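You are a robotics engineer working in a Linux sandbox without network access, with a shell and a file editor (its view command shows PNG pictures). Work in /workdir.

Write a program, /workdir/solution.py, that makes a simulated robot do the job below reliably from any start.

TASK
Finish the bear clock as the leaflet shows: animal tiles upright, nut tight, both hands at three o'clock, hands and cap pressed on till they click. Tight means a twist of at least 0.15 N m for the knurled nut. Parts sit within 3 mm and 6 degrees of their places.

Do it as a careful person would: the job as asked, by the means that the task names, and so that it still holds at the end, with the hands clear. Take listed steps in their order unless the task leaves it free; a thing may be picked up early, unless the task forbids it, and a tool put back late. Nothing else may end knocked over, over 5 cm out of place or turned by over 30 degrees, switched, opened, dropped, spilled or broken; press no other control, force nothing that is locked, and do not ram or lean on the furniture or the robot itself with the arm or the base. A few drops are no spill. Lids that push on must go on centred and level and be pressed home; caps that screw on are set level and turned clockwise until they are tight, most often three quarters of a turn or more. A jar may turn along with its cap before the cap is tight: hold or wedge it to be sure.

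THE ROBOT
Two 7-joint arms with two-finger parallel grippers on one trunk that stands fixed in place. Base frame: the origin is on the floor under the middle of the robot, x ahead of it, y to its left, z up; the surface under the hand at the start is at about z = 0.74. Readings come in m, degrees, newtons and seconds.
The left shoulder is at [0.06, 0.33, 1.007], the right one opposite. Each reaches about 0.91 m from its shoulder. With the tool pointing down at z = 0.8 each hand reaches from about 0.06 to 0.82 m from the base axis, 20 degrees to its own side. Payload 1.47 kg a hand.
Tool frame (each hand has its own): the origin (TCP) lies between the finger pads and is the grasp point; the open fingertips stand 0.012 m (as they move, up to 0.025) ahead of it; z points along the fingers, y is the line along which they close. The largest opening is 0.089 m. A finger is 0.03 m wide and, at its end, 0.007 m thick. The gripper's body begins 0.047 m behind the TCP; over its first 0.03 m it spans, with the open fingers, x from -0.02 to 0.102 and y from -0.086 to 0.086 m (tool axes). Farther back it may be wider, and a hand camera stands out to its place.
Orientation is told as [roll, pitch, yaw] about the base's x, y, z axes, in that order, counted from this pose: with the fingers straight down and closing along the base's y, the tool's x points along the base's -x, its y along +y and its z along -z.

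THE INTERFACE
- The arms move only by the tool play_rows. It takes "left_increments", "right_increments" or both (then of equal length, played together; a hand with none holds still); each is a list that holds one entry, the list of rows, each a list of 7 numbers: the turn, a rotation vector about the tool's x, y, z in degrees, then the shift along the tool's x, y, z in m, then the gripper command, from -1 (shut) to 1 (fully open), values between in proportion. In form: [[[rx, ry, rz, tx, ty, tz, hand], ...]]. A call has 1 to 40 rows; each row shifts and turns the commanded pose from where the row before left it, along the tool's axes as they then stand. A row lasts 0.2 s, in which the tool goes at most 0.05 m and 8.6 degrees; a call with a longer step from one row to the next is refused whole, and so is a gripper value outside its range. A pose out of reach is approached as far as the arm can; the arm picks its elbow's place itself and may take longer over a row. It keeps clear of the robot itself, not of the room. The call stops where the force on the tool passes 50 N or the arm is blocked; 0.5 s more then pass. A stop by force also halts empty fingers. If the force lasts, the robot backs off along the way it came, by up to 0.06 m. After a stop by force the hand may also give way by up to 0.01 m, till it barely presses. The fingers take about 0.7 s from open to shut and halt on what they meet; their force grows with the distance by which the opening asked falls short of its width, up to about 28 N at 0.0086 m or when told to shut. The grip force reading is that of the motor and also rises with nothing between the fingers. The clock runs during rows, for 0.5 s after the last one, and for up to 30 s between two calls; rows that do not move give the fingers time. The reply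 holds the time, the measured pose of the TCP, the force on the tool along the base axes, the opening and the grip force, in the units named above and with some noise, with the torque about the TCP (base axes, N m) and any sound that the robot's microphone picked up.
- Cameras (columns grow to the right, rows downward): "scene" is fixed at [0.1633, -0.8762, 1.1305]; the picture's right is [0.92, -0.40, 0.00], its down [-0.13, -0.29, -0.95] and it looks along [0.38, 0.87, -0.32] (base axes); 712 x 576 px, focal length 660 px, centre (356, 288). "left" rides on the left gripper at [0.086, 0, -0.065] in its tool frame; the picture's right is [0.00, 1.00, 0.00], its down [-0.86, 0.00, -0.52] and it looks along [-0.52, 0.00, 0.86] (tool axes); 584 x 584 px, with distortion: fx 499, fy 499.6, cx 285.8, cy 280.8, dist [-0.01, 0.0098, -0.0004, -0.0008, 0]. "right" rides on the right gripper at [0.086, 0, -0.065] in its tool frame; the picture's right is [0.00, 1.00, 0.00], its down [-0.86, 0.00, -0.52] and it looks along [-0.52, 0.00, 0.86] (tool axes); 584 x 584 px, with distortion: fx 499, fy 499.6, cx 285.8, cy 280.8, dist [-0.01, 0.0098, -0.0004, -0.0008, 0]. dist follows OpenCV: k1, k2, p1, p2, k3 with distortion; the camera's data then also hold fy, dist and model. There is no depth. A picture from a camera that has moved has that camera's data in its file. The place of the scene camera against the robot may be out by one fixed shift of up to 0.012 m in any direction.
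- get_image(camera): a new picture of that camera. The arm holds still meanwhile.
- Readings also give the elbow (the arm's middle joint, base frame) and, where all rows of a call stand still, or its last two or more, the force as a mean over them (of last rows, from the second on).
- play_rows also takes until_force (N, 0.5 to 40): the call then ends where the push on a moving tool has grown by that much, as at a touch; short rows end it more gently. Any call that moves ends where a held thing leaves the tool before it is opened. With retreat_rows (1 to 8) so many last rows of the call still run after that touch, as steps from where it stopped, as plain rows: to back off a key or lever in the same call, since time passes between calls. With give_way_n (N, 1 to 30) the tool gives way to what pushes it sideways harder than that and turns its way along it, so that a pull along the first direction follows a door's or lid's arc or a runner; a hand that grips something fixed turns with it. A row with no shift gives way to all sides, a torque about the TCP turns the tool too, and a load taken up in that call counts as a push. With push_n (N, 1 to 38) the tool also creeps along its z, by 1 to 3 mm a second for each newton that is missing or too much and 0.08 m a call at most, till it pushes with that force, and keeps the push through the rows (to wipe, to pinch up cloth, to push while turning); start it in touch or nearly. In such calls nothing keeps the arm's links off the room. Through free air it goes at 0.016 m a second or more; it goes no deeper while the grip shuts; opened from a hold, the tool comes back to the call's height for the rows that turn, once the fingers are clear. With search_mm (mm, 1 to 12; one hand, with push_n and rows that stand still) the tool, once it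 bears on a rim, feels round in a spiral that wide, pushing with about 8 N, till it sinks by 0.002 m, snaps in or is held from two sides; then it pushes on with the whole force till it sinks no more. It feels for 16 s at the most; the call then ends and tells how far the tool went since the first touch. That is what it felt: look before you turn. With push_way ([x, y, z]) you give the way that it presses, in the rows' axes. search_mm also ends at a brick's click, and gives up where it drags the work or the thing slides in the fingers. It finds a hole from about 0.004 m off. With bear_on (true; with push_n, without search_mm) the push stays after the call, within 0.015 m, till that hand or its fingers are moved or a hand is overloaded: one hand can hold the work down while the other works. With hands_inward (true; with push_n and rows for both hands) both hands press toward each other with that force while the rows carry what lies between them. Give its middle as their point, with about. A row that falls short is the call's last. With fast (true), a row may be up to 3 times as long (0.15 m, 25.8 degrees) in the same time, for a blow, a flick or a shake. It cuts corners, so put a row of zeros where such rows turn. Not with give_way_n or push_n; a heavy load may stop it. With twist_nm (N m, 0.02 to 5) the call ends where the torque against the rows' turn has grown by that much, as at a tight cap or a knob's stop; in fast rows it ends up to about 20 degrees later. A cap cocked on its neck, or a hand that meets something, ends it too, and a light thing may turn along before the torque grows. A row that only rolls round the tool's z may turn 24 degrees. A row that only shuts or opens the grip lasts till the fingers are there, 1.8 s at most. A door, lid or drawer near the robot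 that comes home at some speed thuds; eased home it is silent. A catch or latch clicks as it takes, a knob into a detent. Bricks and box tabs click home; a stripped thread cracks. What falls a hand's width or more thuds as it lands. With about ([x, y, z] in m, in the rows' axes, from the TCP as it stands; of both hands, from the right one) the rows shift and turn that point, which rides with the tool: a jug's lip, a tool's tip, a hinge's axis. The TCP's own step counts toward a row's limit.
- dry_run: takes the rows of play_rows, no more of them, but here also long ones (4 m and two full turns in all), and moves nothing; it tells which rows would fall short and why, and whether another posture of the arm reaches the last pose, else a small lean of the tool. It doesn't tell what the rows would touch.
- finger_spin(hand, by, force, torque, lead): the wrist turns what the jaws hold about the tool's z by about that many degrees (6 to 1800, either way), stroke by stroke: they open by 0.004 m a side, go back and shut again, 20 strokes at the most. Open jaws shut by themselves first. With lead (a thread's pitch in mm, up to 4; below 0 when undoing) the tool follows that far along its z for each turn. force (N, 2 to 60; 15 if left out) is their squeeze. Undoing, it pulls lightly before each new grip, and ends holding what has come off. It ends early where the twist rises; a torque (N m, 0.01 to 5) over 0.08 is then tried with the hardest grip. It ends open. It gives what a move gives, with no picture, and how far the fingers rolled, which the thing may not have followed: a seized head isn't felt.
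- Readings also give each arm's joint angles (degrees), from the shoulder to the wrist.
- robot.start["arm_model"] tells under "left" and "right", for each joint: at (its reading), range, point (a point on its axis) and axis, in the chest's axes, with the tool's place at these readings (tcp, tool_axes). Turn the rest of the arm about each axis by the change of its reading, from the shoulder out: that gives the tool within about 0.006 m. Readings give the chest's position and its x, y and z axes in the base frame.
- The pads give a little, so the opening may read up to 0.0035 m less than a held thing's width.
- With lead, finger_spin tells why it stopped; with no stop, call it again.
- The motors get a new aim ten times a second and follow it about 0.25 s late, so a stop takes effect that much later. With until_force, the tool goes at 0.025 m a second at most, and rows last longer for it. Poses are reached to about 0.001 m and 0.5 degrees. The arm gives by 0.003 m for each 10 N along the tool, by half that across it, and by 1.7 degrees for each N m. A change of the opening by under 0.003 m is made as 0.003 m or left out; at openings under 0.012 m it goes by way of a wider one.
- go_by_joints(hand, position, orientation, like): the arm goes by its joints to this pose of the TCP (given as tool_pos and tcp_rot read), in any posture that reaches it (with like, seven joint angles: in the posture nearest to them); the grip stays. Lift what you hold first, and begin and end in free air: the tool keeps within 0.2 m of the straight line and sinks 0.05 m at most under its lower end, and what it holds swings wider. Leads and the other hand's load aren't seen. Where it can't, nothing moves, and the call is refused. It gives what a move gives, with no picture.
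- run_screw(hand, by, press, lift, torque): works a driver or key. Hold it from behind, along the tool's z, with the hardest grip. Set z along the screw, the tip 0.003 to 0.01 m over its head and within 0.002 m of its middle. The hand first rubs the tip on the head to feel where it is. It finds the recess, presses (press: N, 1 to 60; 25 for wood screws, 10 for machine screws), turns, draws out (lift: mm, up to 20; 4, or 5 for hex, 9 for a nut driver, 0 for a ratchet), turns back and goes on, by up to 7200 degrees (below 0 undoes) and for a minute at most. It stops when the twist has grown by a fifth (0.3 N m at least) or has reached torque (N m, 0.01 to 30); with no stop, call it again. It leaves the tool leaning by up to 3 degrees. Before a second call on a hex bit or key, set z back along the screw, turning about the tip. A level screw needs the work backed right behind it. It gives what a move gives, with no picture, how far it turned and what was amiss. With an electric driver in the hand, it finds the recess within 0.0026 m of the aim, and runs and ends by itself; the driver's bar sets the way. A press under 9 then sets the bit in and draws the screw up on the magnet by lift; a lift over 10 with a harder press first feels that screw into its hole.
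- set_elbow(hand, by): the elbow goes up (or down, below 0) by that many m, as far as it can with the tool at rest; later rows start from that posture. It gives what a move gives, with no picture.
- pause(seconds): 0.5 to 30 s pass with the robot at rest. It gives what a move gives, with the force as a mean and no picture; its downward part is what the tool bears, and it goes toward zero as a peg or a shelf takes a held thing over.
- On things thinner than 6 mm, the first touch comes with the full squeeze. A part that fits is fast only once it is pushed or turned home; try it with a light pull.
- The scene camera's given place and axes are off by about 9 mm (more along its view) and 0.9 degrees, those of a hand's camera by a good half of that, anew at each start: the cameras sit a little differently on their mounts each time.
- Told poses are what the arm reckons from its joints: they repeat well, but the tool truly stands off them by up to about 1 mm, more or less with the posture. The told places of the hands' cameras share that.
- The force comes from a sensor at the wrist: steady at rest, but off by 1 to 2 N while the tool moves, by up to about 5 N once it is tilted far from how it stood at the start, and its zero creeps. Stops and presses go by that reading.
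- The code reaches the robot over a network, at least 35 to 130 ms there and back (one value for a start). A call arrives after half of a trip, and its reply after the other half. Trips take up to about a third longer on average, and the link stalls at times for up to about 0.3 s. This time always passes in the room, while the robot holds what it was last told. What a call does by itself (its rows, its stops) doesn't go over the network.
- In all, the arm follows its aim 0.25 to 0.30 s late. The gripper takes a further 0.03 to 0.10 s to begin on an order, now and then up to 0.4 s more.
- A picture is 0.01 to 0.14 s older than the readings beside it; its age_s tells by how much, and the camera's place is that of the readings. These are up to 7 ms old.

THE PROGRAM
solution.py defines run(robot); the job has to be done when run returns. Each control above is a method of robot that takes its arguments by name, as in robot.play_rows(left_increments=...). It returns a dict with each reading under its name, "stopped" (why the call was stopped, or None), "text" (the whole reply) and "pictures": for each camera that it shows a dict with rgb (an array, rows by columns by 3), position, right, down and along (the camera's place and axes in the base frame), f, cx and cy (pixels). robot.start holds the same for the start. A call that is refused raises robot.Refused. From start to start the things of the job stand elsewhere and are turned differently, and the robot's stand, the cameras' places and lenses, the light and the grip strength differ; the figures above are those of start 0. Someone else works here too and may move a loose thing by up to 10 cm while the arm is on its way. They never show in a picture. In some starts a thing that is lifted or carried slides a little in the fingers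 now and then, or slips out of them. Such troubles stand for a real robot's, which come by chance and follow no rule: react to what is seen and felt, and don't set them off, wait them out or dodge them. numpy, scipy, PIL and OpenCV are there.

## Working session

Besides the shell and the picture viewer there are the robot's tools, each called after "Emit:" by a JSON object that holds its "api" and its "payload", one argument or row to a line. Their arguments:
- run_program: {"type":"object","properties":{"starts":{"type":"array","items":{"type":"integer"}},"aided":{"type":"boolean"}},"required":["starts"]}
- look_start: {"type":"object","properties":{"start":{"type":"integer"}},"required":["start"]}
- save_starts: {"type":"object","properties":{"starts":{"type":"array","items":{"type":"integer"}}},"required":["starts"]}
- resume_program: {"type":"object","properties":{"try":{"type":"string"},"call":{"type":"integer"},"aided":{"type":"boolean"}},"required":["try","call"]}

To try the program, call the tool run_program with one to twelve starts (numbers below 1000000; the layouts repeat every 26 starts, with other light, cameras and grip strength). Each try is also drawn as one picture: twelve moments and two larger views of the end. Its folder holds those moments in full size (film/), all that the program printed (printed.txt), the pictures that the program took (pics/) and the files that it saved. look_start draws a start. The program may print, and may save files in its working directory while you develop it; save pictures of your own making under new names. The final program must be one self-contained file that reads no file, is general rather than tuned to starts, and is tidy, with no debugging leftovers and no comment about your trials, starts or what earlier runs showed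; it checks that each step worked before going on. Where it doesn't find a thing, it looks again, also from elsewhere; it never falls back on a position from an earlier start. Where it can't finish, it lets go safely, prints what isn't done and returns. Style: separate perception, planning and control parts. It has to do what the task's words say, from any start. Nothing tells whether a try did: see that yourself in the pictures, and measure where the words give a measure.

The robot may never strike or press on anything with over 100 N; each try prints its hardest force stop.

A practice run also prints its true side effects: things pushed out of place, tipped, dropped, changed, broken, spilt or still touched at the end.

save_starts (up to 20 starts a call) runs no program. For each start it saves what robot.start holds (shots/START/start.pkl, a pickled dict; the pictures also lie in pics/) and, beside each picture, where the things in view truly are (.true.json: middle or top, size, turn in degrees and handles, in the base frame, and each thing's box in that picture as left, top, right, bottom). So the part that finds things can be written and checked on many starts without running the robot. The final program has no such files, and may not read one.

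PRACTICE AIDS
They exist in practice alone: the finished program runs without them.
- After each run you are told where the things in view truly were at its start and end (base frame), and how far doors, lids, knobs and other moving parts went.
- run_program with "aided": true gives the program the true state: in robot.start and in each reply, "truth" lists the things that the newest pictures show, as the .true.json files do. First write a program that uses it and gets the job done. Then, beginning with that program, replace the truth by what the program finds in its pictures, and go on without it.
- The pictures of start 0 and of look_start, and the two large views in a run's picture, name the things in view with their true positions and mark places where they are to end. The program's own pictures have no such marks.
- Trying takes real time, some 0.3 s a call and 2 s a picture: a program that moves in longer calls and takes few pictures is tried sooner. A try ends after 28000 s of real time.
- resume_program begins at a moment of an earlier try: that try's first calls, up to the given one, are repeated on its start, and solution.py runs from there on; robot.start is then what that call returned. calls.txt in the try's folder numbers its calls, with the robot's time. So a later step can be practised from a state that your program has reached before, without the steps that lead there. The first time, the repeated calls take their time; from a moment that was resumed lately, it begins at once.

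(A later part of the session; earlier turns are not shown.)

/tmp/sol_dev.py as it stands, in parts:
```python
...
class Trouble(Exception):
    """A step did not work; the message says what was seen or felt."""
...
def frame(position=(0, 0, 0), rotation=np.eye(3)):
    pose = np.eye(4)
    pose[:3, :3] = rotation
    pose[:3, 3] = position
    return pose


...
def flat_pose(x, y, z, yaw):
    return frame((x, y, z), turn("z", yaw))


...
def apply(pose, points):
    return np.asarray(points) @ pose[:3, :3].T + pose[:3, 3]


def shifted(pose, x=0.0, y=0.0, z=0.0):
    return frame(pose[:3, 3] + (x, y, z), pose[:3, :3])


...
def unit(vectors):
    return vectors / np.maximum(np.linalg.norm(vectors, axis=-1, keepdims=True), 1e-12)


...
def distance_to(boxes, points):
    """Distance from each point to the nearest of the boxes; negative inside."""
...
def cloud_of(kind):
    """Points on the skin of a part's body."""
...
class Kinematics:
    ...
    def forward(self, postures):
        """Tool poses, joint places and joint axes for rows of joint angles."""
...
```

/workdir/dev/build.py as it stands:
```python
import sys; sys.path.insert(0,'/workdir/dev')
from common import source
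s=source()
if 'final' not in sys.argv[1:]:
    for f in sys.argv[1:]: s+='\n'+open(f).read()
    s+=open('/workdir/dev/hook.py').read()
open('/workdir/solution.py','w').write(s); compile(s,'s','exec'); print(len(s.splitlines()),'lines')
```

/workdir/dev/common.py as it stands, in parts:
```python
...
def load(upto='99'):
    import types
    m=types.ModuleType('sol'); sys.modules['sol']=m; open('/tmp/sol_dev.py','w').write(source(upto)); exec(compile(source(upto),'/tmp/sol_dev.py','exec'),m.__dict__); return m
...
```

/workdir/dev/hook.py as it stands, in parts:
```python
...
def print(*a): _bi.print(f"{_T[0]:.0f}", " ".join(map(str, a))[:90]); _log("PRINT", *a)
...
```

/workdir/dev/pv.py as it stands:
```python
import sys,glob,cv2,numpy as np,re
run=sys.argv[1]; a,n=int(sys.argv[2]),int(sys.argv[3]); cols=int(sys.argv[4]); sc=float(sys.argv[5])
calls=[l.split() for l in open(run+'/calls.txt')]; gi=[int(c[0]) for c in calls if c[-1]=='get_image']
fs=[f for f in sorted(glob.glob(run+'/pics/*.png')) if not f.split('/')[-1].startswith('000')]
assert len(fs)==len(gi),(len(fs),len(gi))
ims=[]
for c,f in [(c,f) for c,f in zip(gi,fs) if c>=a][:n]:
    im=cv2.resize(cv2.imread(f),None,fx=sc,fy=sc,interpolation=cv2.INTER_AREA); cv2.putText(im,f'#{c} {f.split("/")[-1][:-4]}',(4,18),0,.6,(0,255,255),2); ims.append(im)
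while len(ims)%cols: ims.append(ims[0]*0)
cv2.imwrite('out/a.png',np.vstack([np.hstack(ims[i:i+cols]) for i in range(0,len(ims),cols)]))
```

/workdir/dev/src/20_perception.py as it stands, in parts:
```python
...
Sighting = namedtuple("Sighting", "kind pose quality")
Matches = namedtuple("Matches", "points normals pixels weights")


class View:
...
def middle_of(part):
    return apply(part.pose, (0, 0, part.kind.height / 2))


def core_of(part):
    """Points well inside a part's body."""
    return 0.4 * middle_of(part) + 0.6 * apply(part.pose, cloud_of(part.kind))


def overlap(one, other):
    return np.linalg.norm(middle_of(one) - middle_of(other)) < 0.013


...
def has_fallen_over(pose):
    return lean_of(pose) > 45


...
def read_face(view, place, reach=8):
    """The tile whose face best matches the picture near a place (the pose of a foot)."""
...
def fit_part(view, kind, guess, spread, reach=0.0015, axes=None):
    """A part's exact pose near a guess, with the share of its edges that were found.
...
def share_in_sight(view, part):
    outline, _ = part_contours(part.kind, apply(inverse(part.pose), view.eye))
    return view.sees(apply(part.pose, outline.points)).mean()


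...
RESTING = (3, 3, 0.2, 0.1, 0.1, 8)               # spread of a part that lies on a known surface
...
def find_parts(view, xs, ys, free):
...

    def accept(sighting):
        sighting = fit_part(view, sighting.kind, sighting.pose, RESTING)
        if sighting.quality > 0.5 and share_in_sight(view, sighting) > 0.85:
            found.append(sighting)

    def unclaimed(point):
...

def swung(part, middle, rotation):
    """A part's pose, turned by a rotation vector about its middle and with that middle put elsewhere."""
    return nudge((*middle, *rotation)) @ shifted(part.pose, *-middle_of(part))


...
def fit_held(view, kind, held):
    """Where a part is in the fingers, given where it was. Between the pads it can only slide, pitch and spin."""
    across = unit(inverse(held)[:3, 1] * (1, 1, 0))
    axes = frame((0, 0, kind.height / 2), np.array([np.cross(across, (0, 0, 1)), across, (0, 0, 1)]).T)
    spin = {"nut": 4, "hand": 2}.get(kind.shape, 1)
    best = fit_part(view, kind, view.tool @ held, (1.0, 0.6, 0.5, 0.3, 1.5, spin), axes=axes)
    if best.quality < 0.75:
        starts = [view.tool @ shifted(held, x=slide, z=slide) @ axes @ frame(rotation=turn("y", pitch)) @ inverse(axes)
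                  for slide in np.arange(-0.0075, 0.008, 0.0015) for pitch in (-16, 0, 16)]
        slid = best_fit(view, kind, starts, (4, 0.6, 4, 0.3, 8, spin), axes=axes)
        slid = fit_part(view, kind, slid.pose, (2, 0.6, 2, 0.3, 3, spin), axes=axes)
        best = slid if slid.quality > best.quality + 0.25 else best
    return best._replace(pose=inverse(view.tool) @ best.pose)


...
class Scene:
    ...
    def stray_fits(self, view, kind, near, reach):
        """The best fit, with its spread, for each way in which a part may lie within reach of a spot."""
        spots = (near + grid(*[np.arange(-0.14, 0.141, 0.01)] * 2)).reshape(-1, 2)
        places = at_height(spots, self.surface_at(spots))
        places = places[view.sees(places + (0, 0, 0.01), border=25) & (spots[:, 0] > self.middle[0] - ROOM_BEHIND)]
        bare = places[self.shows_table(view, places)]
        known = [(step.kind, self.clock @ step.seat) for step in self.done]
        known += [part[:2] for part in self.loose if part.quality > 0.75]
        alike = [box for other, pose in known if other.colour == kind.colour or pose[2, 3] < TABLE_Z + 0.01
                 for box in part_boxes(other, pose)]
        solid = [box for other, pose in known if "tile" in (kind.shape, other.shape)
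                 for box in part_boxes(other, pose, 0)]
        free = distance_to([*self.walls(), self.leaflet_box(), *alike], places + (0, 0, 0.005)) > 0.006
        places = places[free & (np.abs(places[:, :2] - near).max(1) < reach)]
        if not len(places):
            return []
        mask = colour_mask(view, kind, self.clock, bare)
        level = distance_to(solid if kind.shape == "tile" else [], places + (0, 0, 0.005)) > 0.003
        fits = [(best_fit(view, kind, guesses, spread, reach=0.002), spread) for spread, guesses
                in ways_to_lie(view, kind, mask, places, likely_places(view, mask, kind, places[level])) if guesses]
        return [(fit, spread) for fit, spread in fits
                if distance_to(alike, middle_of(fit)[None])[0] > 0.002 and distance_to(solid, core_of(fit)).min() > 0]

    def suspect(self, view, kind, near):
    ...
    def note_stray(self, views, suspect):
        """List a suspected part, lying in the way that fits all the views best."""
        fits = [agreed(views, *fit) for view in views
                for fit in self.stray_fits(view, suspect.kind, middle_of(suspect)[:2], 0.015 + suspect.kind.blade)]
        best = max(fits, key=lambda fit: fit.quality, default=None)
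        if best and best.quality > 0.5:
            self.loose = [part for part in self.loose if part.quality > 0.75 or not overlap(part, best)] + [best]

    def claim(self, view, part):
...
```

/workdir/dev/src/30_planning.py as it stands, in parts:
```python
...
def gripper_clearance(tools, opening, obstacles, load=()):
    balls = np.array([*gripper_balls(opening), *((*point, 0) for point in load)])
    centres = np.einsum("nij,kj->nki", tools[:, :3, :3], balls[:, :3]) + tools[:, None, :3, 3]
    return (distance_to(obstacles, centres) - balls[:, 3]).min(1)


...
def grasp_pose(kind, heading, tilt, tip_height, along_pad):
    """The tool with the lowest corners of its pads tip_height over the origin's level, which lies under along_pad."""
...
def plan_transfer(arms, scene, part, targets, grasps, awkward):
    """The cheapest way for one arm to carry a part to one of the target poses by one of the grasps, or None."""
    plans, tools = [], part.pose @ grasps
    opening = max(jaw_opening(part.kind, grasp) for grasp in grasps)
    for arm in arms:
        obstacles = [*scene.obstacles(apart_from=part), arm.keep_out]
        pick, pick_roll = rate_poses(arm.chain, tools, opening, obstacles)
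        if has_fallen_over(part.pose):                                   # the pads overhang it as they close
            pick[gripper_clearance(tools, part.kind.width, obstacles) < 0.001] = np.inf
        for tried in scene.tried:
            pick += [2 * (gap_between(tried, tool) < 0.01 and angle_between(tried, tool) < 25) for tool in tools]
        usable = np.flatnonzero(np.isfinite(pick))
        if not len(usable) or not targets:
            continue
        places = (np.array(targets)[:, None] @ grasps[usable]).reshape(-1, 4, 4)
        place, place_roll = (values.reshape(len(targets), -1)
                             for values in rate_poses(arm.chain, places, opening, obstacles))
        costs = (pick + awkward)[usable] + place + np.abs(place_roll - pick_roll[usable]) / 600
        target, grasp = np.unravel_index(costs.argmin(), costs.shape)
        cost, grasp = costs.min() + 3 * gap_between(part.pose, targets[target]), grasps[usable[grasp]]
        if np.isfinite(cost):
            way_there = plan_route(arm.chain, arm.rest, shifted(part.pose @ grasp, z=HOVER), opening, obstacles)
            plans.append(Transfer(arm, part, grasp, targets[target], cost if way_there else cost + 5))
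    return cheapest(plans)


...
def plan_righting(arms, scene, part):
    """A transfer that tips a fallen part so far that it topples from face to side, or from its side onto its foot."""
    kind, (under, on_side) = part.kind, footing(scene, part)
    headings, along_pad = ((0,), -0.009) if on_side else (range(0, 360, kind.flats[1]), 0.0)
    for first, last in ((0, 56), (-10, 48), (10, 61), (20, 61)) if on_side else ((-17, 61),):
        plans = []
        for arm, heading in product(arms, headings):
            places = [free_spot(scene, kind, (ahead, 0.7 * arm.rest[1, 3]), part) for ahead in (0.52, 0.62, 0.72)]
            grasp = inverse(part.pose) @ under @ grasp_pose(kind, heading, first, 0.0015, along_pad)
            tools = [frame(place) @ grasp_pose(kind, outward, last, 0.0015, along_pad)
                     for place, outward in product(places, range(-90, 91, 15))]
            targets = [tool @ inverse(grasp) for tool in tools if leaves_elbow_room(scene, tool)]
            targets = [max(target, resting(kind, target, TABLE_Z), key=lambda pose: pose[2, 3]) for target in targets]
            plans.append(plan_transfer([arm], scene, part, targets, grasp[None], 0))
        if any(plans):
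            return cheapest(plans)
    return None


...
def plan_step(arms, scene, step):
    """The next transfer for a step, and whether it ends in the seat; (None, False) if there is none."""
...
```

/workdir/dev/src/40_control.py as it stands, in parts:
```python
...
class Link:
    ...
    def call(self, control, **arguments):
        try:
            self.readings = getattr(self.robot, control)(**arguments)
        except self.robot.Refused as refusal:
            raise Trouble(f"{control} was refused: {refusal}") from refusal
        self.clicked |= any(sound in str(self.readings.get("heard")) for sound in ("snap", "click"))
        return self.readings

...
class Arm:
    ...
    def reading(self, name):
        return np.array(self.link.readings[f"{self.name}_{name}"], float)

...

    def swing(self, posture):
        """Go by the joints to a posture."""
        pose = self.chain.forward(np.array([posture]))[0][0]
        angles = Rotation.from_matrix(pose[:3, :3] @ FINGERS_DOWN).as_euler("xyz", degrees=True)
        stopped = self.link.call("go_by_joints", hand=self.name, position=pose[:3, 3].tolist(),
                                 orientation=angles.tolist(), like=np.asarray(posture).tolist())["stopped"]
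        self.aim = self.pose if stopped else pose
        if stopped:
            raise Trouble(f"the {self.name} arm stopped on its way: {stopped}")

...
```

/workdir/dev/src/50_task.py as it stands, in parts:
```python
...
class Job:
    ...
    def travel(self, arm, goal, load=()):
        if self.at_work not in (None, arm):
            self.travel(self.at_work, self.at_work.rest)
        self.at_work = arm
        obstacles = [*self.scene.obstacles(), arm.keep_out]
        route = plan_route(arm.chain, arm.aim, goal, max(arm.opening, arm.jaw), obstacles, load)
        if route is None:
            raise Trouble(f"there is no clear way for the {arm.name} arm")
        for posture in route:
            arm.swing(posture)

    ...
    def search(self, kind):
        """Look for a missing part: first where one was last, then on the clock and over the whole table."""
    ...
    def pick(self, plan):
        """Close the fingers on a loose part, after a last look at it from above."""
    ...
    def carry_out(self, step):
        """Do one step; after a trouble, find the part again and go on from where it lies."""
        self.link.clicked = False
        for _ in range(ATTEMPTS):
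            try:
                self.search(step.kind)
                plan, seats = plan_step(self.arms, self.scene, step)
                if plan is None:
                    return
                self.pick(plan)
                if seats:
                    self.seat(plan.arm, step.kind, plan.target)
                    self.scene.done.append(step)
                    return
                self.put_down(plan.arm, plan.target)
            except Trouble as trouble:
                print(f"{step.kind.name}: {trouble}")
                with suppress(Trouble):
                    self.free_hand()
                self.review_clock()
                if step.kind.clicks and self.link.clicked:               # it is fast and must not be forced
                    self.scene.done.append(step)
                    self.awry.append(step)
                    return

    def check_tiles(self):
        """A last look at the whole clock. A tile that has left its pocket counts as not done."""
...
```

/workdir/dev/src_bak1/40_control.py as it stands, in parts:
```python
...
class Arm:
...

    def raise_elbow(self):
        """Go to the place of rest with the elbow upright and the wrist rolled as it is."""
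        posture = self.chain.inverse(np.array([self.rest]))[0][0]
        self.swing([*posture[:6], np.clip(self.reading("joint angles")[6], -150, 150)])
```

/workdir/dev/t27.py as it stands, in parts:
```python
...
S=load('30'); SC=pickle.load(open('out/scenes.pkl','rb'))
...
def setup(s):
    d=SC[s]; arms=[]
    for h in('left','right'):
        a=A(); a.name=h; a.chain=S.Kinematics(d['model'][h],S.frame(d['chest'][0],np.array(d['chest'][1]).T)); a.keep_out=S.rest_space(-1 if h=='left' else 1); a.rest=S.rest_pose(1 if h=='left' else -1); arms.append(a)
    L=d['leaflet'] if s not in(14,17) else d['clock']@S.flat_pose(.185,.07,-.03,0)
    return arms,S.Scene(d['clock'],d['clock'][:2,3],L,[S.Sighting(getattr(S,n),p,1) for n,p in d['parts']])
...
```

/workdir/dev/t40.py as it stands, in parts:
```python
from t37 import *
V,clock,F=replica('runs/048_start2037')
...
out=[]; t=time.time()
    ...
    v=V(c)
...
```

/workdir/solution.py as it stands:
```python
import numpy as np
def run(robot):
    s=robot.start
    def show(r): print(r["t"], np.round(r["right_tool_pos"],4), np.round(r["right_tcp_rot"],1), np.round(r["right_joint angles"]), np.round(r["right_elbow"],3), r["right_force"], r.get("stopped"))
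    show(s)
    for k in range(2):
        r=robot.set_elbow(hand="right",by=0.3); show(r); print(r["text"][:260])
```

```bash
cd /workdir; grep -n "parts\|STRAY\|DROPPED\|PRINT\|PLAN\|held\|SUNK\|SEATED\|suspect" runs/052_start3/log.txt | awk '{t=$0; sub(/^[0-9]+: */,"",t); if (t+0>650) print}' | cut -c1-230 | head -70
```

```text
396: 662.1 DROPPED piglet tile [ 572.98 -103.81  796.24] [-0.47  0.81  0.34] 0.9296937091601701
397: 662.1 PRINT dropped piglet tile
404: 668.4    parts 0.7s []
405: 668.4    suspect piglet tile (array([566.06, -92.95, 784.66]), 91, 0.86) 5.3s
412: 682.3 STRAY piglet tile [566.32 -93.02 784.86] 89 0.74
413: 682.3 PRINT   stray lean 89 q 0.74 z 785
414: 682.3 PLAN piglet tile False ('right', array([569.47, -99.27]), 'tilt', 89, 'cost', np.float64(1.32)) 0.1s
429: 710.7    parts 0.7s ['yello 620.5 -286.8 11 q0.82', 'pigle 706.8 -278.4 92 q0.80', 'green 708.9 -247.9 85 q0.88', 'pink  804.4 -241.9 49 q0.92']
430: 710.7    suspect piglet tile None 0.0s
431: 710.7 PLAN piglet tile True ('right', array([ 706.82, -278.42]), 'tilt', 10, 'cost', np.float64(1.25)) 0.1s
435: 715.5    parts 0.7s ['pigle 707.0 -278.9 92 q0.76', 'green 709.1 -248.4 85 q0.96']
441: 726.6    held piglet tile [ 0.1   0.1  -0.23  0.02 -2.26  0.11] q0.61 0.3s
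445: 729.6    SUNK False piglet tile [ 1.14 -0.52 -4.87  0.05  0.06 -0.22]
448: 730.6    held piglet tile [ 0.03  0.03 -0.05  0.02 -0.11  0.14] q0.56 0.3s
452: 733.6    SUNK False piglet tile [ 0.84 -0.29 -4.67  0.02  0.17  0.14]
455: 734.6    held piglet tile [0.01 0.36 0.24 0.03 0.16 0.09] q0.56 0.2s
459: 737.5    SUNK False piglet tile [ 1.03 -0.29 -4.57  0.06  0.    0.05]
462: 738.5    held piglet tile [ 0.   -0.26  0.06  0.04 -0.29  0.09] q0.61 0.2s
466: 741.4    SUNK False piglet tile [ 0.87 -0.55 -4.47  0.11  0.19  0.06]
469: 742.5    held piglet tile [ 0.59  0.14 -0.06 -0.02  0.   -0.03] q0.58 0.2s
473: 745.2    SUNK False piglet tile [ 1.1  -0.3  -4.48 -0.1  -0.01  0.  ]
476: 746.3    held piglet tile [ 0.04 -0.02  0.11  0.02 -0.24  0.07] q0.56 0.2s
480: 749.2    SUNK False piglet tile [ 1.22 -0.33 -3.88  0.21 -0.07  0.03]
483: 750.3    held piglet tile [-0.53  0.21  0.11  0.    0.27 -0.18] q0.58 0.2s
487: 753.5    SUNK False piglet tile [ 1.41 -0.64 -3.44  0.05  0.06 -0.29]
490: 754.5    held piglet tile [ 0.14 -0.06 -0.16  0.01 -0.18 -0.07] q0.62 0.2s
494: 757.9    SUNK False piglet tile [ 0.58 -0.13 -2.5   0.32  0.04 -0.01]
496: 758.9 PRINT piglet tile: it does not go into its place
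499: 761.5    held piglet tile [-0.39 -0.04 -0.23  0.02  0.65 -0.3 ] q0.79 0.0s
509: 771.8    parts 0.7s ['pigle 433.6 -42.6 -0 q0.78']
510: 771.8    suspect piglet tile None 0.0s
511: 771.8 PLAN piglet tile True ('right', array([433.57, -42.56]), 'tilt', 0, 'cost', np.float64(0.29)) 0.2s
515: 776.0    parts 0.7s ['pigle 433.2 -42.1 -1 q0.76']
521: 783.1    held piglet tile [-0.15  0.22  0.16  0.01 -2.44  0.1 ] q0.61 0.2s
525: 786.3    SUNK True piglet tile [-0.18  0.24 -0.62  0.21  0.04 -0.  ]
530: 788.6    SEATED True piglet tile [ 0.14 -0.    0.69 -0.22 -0.36 -0.23] 0.74
531: 788.6 PRINT piglet tile DONE
535: 792.6    parts 0.7s ['pink  804.6 -240.8 48 q0.96']
543: 805.2 DROPPED pink flower tile [644.98  -2.09 796.24] [-0.66  0.66  0.34] 1.243431277338763
544: 805.2 PRINT dropped pink flower tile
551: 810.9    parts 0.8s []
552: 810.9    suspect pink flower tile (array([635.63,   7.42, 784.63]), 88, 0.95) 5.5s
559: 824.8 STRAY pink flower tile [636.4    6.37 784.2 ] 89 0.76
560: 824.8 PRINT   stray lean 89 q 0.76 z 784
561: 824.8 PLAN pink flower tile False ('right', array([641.44,   1.52]), 'tilt', 89, 'cost', np.float64(2.17)) 0.1s
576: 854.1    parts 0.6s ['yello 620.7 -286.9 10 q0.80', 'pink  710.5 -285.1 6 q0.93']
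577: 854.1    suspect pink flower tile None 0.0s
578: 854.1 PLAN pink flower tile True ('right', array([ 710.52, -285.11]), 'tilt', 0, 'cost', np.float64(0.67)) 0.3s
582: 859.0    parts 0.7s ['pink  711.0 -285.7 6 q0.80']
588: 867.1    held pink flower tile [ 0.36 -0.18 -0.14 -0.42 -0.04 -0.48] q0.66 0.2s
592: 870.1    SUNK True pink flower tile [-0.17 -0.26  0.21 -0.25 -0.12  0.26]
597: 872.3    SEATED True pink flower tile [-0.18 -0.5  -0.02  0.81 -0.49 -0.34] 0.78
598: 872.3 PRINT pink flower tile DONE
601: 876.2    parts 0.7s ['yello 620.6 -287.2 10 q0.97']
609: 888.6 DROPPED yellow flower tile [665.33  -1.55 796.24] [-0.66  0.66  0.34] 1.0382759950279459
610: 888.6 PRINT dropped yellow flower tile
617: 895.2    parts 0.7s []
618: 895.2    suspect yellow flower tile (array([656.1 ,   7.36, 784.6 ]), 90, 0.85) 5.2s
625: 909.4 STRAY yellow flower tile [656.37   7.03 783.98] 89 0.86
626: 909.4 PRINT   stray lean 89 q 0.86 z 784
627: 909.4 PLAN yellow flower tile False ('right', array([661.33,   2.09]), 'tilt', 89, 'cost', np.float64(2.74)) 0.1s
641: 933.8    parts 0.7s ['yello 712.7 -251.1 43 q0.83']
642: 933.8    suspect yellow flower tile None 0.0s
643: 933.8 PLAN yellow flower tile True ('right', array([ 712.69, -251.06]), 'tilt', 0, 'cost', np.float64(0.43)) 0.2s
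647: 937.5    parts 0.6s ['yello 712.7 -251.5 43 q0.88']
653: 945.0    held yellow flower tile [ 0.02 -0.69 -0.12 -0.08  0.82 -0.56] q0.69 0.2s
657: 948.0    SUNK True yellow flower tile [ 0.25 -0.19  0.09 -0.08 -0.02  0.18]
662: 950.2    SEATED True yellow flower tile [ 0.21  0.1  -0.31  0.15 -0.93  0.05] 0.81
663: 950.2 PRINT yellow flower tile DONE
665: 953.0 PRINT Not done: blue flower tile, green flower tile, pink flower tile, yellow flower tile, blue flower tile, green flower tile, short hand, long hand, cap
```

```bash
cd /workdir; cat > dev/t54.py <<'EOF'
from t27 import *
import re
R=[]
for f in sorted(glob.glob('/workdir/runs/05[0-2]*/log.txt')+glob.glob('/workdir/runs/049*/log.txt')):
    run=os.path.dirname(f); s=int(run.split('start')[1])%26; arms,sc=setup(s); L=open(f).read().splitlines(); plan=None
    for n,l in enumerate(L):
        if ' PLAN ' in l: plan=l
        m=re.search(r" ([lr]) play_r \d+ \{'until_force': 3\} \[([-\d. ]+)\].* J \[([-\d ]+)\]",l)
        if not m or not plan or 'False' not in plan: continue
        T=arms[m[1]=='r'].chain.forward(np.array([list(map(float,m[3].split()))]))[0][0]; T[:3,3]=np.array(list(map(float,m[2].split())))/1e3
        if T[2,2]<-.75: continue
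        side=int(re.search(r"'tilt', (-?\d+)",plan)[1])>60
        place=S.apply(T,(-.009 if side else 0,0,.0248)); h=S.unit(T[:2,2])
        nx=next((x for x in L[n:] if ' PLAN ' in x),None); k=nx and re.search(r"array\(\[ *([-\d.]+) *, *([-\d.]+) *\]\)",nx)
        if not k or nx.split()[2]!=plan.split()[2]: continue
        d=np.array([float(k[1]),float(k[2])])-place[:2]*1e3
        R.append((side,plan.split()[2],round(d@h),round(d@(h[::-1]*(-1,1)))))
for side in (True,False):
    print(side,[r[1:] for r in R if r[0]==side and r[1] in('knurled','cap')]); a=np.array([r[2:] for r in R if r[0]==side and r[1] not in('knurled','cap')]); print(len(a),np.percentile(a,[0,10,50,90,100],axis=0).T)
EOF
python dev/t54.py
```

```text
True []
90 [[-465.   -38.1  -15.   -12.   511. ]
 [-208.    -6.1    0.     6.4  146. ]]
False [('knurled', -10, 0)]
16 [[-32.  -12.    1.    5.5   8. ]
 [ -7.   -0.5   1.   11.5  19. ]]
```

```bash
cd /workdir; sed -n 414,442p runs/052_start3/log.txt | cut -c1-200; python dev/pv.py runs/052_start3 $(sed -n 428p runs/052_start3/log.txt | grep -o '#[0-9]*' | head -1 | tr -d '#') 4 4 0.55
```

```text
 682.3 PLAN piglet tile False ('right', array([569.47, -99.27]), 'tilt', 89, 'cost', np.float64(1.32)) 0.1s
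 687.0 #292 r play_r 1  [ 567.1 -103.3  891.7] F [0.3, 0.2, -0.4] Mz 0.05 w 0.0405 J [ 18  18   1 108  18  52 -87]  
 688.2 #293 r go_by_   [563.  -84.9 841.3] F [0.5, 0.5, -0.3] Mz 0.04 w 0.0405 J [ 25  25   1 105   0  50 -90]  
 688.2 #294 picture 78 right pose-aim [-0.25  0.68  0.19 -0.   -0.1  -0.02]
 689.3 #295 r play_r 2  [562.5 -84.7 814.3] F [0.1, 0.2, -0.3] Mz 0.03 w 0.0405 J [ 25  28   1 106  -1  46 -91]  
 690.8 #296 r play_r 4 {'until_force': 5} [562.  -84.7 796.6] F [0.0, -0.1, -0.6] Mz 0.03 w 0.0405 J [ 25  29   1 107  -1  44 -90]  
 691.8 #297 r play_r 1  [561.8 -84.7 796.4] F [0.1, 0.2, -0.6] Mz 0.03 w 0.0293 J [ 25  29   1 107  -1  44 -90]  
 700.6 #298 r play_r 40  [ 718.7 -307.5  787.2] F [-0.3, 0.6, -0.8] Mz 0.03 w 0.0288 J [ 54  75 -59  78   1  53  98]  
 701.7 #299 r play_r 2  [ 718.8 -307.2  787.5] F [-0.7, 0.2, -0.8] Mz 0.08 w 0.0288 J [ 54  75 -59  78   1  53  98]  
 704.5 #300 r play_r 11 {'until_force': 3} [ 719.3 -307.   769.4] F [0.0, 0.7, -0.1] Mz 0.02 w 0.0288 J [ 53  77 -58  77   1  52  99]  stopped in row 11 (right hand): TOUCHong as the tool got
 705.5 #301 r play_r 1  [ 719.2 -307.1  769.3] F [-0.3, 0.7, -0.7] Mz 0.02 w 0.0396 J [ 53  77 -58  77   1  52  99]  
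 706.8 #302 r play_r 3  [ 719.2 -307.1  814.5] F [-0.3, 0.3, -0.6] Mz 0.04 w 0.0396 J [ 55  72 -60  79   0  54  96]  
 708.0 #303 r play_r 1  [ 719.2 -307.3  814.4] F [-0.2, 0.6, -0.7] Mz 0.01 w 0.0883 J [ 54  72 -60  79   0  54  96]  
 710.7 #304 r go_by_   [ 720.  -308.   885.4] F [0.1, 0.3, -0.5] Mz 0.01 w 0.0888 J [ 2 31  0 93  0 41  0]  
 710.7 #305 picture 79 right pose-aim [ 0.15  0.09  0.16 -0.13  0.1   0.09]
 710.7    parts 0.7s ['yello 620.5 -286.8 11 q0.82', 'pigle 706.8 -278.4 92 q0.80', 'green 708.9 -247.9 85 q0.88', 'pink  804.4 -241.9 49 q0.92']
 710.7    suspect piglet tile None 0.0s
 710.7 PLAN piglet tile True ('right', array([ 706.82, -278.42]), 'tilt', 10, 'cost', np.float64(1.25)) 0.1s
 712.8 #306 r play_r 1  [ 719.8 -307.8  885.6] F [0.4, 0.5, -0.5] Mz 0.01 w 0.0396 J [ 2 31  0 93  0 41  0]  
 715.5 #307 r go_by_   [ 706.7 -276.6  818. ] F [0.4, 0.0, -0.3] Mz 0.06 w 0.0396 J [  1  44   1  78  11  58 -96]  
 715.5 #308 picture 80 right pose-aim [ 0.02 -0.08 -0.17 -0.09 -0.01 -0.06]
 715.5    parts 0.7s ['pigle 707.0 -278.9 92 q0.76', 'green 709.1 -248.4 85 q0.96']
 717.5 #309 r play_r 2  [ 706.8 -277.2  790.9] F [0.3, 0.4, -0.2] Mz 0.04 w 0.0396 J [  1  46   2  79  11  55 -96]  
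 718.9 #310 r play_r 4 {'until_force': 5} [ 707.  -277.3  772.8] F [0.2, 0.0, -0.2] Mz 0.05 w 0.0396 J [  0  48   2  79  11  53 -97]  
 719.9 #311 r play_r 1  [ 706.9 -277.3  772.8] F [0.2, 0.0, 0.1] Mz 0.04 w 0.0288 J [  0  48   2  79  11  53 -97]  
 726.6 #312 r play_r 30  [528.4 -41.2 817.2] F [0.4, 0.3, -0.5] Mz 0.03 w 0.0288 J [ 53  23 -21 118   5  32  30]  
 726.6 #313 picture 81 right pose-aim [-0.61 -0.01 -0.37  0.16 -0.16  0.01]
 726.6    held piglet tile [ 0.1   0.1  -0.23  0.02 -2.26  0.11] q0.61 0.3s
 726.6    clock [-0.41 -0.55 -0.07 -0.02 -0.05 -0.02]
```

View /workdir/out/a.png

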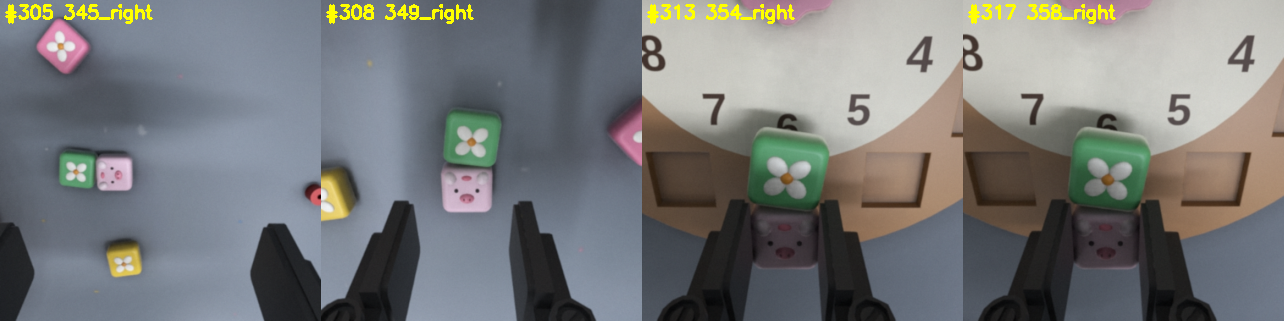

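```bash
cd /workdir; cat > dev/t55.py <<'EOF'
from t27 import *
out={}
for s in range(int(sys.argv[1]),26,2):
    arms,sc=setup(s); row=[]
    for st in S.LEAFLET_STEPS:
        p,seats=S.plan_step(arms,sc,st)
        if p: row.append((st.kind.name,p.arm.name,round(float(p.cost),2),seats)); sc.loose=[o for o in sc.loose if o is not p.part]
        else: row.append((st.kind.name,None))
        sc.done.append(st)
    out[s]=row
pickle.dump(out,open(f'out/plans_{sys.argv[2]}{sys.argv[1]}.pkl','wb'))
EOF
(OMP_NUM_THREADS=1 python dev/t55.py 0 a & OMP_NUM_THREADS=1 python dev/t55.py 1 a; wait)
python - <<'EOF'
def sub(p,a,b):
    s=open(p).read(); assert s.count(a)==1,(p,a,s.count(a)); open(p,'w').write(s.replace(a,b))
P='dev/src/30_planning.py'
sub(P,'''        if has_fallen_over(part.pose):                                   # the pads overhang it as they close
            pick[gripper_clearance(tools, part.kind.width, obstacles) < 0.001] = np.inf
''','''        pick[gripper_clearance(tools, part.kind.width, obstacles) < 0.001] = np.inf      # the pads would catch more
''')
sub(P,'''            tools = [frame(place) @ grasp_pose(kind, outward, last, 0.0015, along_pad)
                     for place, outward in product(places, range(-90, 91, 15))]
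''','''            release = shifted(grasp_pose(kind, 0, last, 0.0015, along_pad), 0.02)        # it topples toward the wrist
            tools = [flat_pose(*place, outward) @ release for place, outward in product(places, range(-90, 91, 15))]
''')
P='dev/src/20_perception.py'
sub(P,'''    def accept(sighting):
        sighting = fit_part(view, sighting.kind, sighting.pose, RESTING)
        if sighting.quality > 0.5 and share_in_sight(view, sighting) > 0.85:
            found.append(sighting)
''','''    def accept(hint):
        fit = fit_part(view, hint.kind, hint.pose, RESTING)
        if fit.quality > 0.5 and share_in_sight(view, fit) > 0.85:
            found.append(fit._replace(quality=max(fit.quality, hint.quality)) if hint.kind.marks else fit)
''')
sub(P,'''def swung(part, middle''','''def is_misread(view, part):
    """Whether a part that seems to have fallen over is really a tile with its face up."""
    place = frame((*middle_of(part)[:2], apply(part.pose, cloud_of(part.kind))[:, 2].min()))
    return has_fallen_over(part.pose) and read_face(view, place).quality > SURE


def swung(part, middle''')
sub(P,'''        return [(fit, spread) for fit, spread in fits
                if distance_to(alike, middle_of(fit)[None])[0] > 0.002 and distance_to(solid, core_of(fit)).min() > 0]
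''','''        return [(fit, spread) for fit, spread in fits if not is_misread(view, fit)
                and distance_to(alike, middle_of(fit)[None])[0] > 0.002 and distance_to(solid, core_of(fit)).min() > 0]
''')
sub(P,'''        best = max(fits, key=lambda fit: fit.quality, default=None)
        if best and best.quality > 0.5:
            self.loose = [part for part in self.loose if part.quality > 0.75 or not overlap(part, best)] + [best]
''','''        fits = [fit for fit in fits if fit.quality > 0.5 and not any(is_misread(view, fit) for view in views)]
        if fits:
            best = max(fits, key=lambda fit: fit.quality)
            self.loose = [part for part in self.loose if part.quality > SURE or not overlap(part, best)] + [best]
''')
sub(P,"if part.quality > 0.75]","if part.quality > SURE]")
sub(P,'''Matches = namedtuple("Matches", "points normals pixels weights")
''','''Matches = namedtuple("Matches", "points normals pixels weights")
SURE = 0.75                                      # a quality that leaves no doubt
''')
sub(P,"    if best.quality < 0.75:\n","    if best.quality < SURE:\n")
P='dev/src/40_control.py'
sub(P,'''    def swing(self, posture):
''','''    def raise_elbow(self):
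        """Rows may leave the elbow swung aside. From there a way by the joints would make the tool dip."""
        if abs(self.reading("joint angles")[2]) > 20:
            self.link.call("set_elbow", hand=self.name, by=0.3)

    def swing(self, posture):
''')
P='dev/src/50_task.py'
sub(P,'''            raise Trouble(f"there is no clear way for the {arm.name} arm")
''','''            raise Trouble(f"there is no clear way for the {arm.name} arm")
        arm.raise_elbow()
''')
sub(P,'''                    self.awry.append(step)
                    return
''','''                    self.awry.append(step)
                    return
        self.search(step.kind)                                           # later steps must keep clear of it
''')
EOF
(OMP_NUM_THREADS=1 python dev/t55.py 0 b & OMP_NUM_THREADS=1 python dev/t55.py 1 b; wait)
python - <<'EOF'
import pickle
L=lambda t:{**pickle.load(open(f'out/plans_{t}0.pkl','rb')),**pickle.load(open(f'out/plans_{t}1.pkl','rb'))}
a,b=L('a'),L('b'); print([(s,x,y) for s in a for x,y in zip(a[s],b[s]) if x!=y], sum(len(x)==2 for s in b for x in b[s]))
EOF
awk 'length>120{print FILENAME": "FNR}' dev/src/*.py; OMP_NUM_THREADS=1 python dev/t43.py 5 60 & OMP_NUM_THREADS=1 python dev/t40.py; wait
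```

```text
[] 6
[('dial 180 right', 9), ('dial 90 clear', 6), ('dial 90 right', 9), ('ring 180 clear', 1), ('ring 180 right', 4), ('ring 90 clear', 2), ('ring 90 right', 10), ('table 180 clear', 1), ('table 180 right', 8), ('table 90 clear', 2), ('table 90 right', 8)]
[] Counter({'HIT': 20, 'miss': 1}) 5.0s
90:0.72/1H 92:0.75/1H 96:0.77/1H 100:0.7/1H 102:0.74/1H 104:0.69/1H 106:0.77/1H 108:0.8/0H 110:0.83/1H 114:0.81/1H 120:0.87/1H 122:0.76/1H 124:0.87/1H 412:0.84/1H 414:0.39/10m 416:0.73/1H 420:0.77/1H 461:0.89/1H 479:0.87/1H 481:0.76/1H 483:0.88/1H
```

```bash
cd /workdir; python dev/build.py dev/x7.py
```

```text
2169 lines
```

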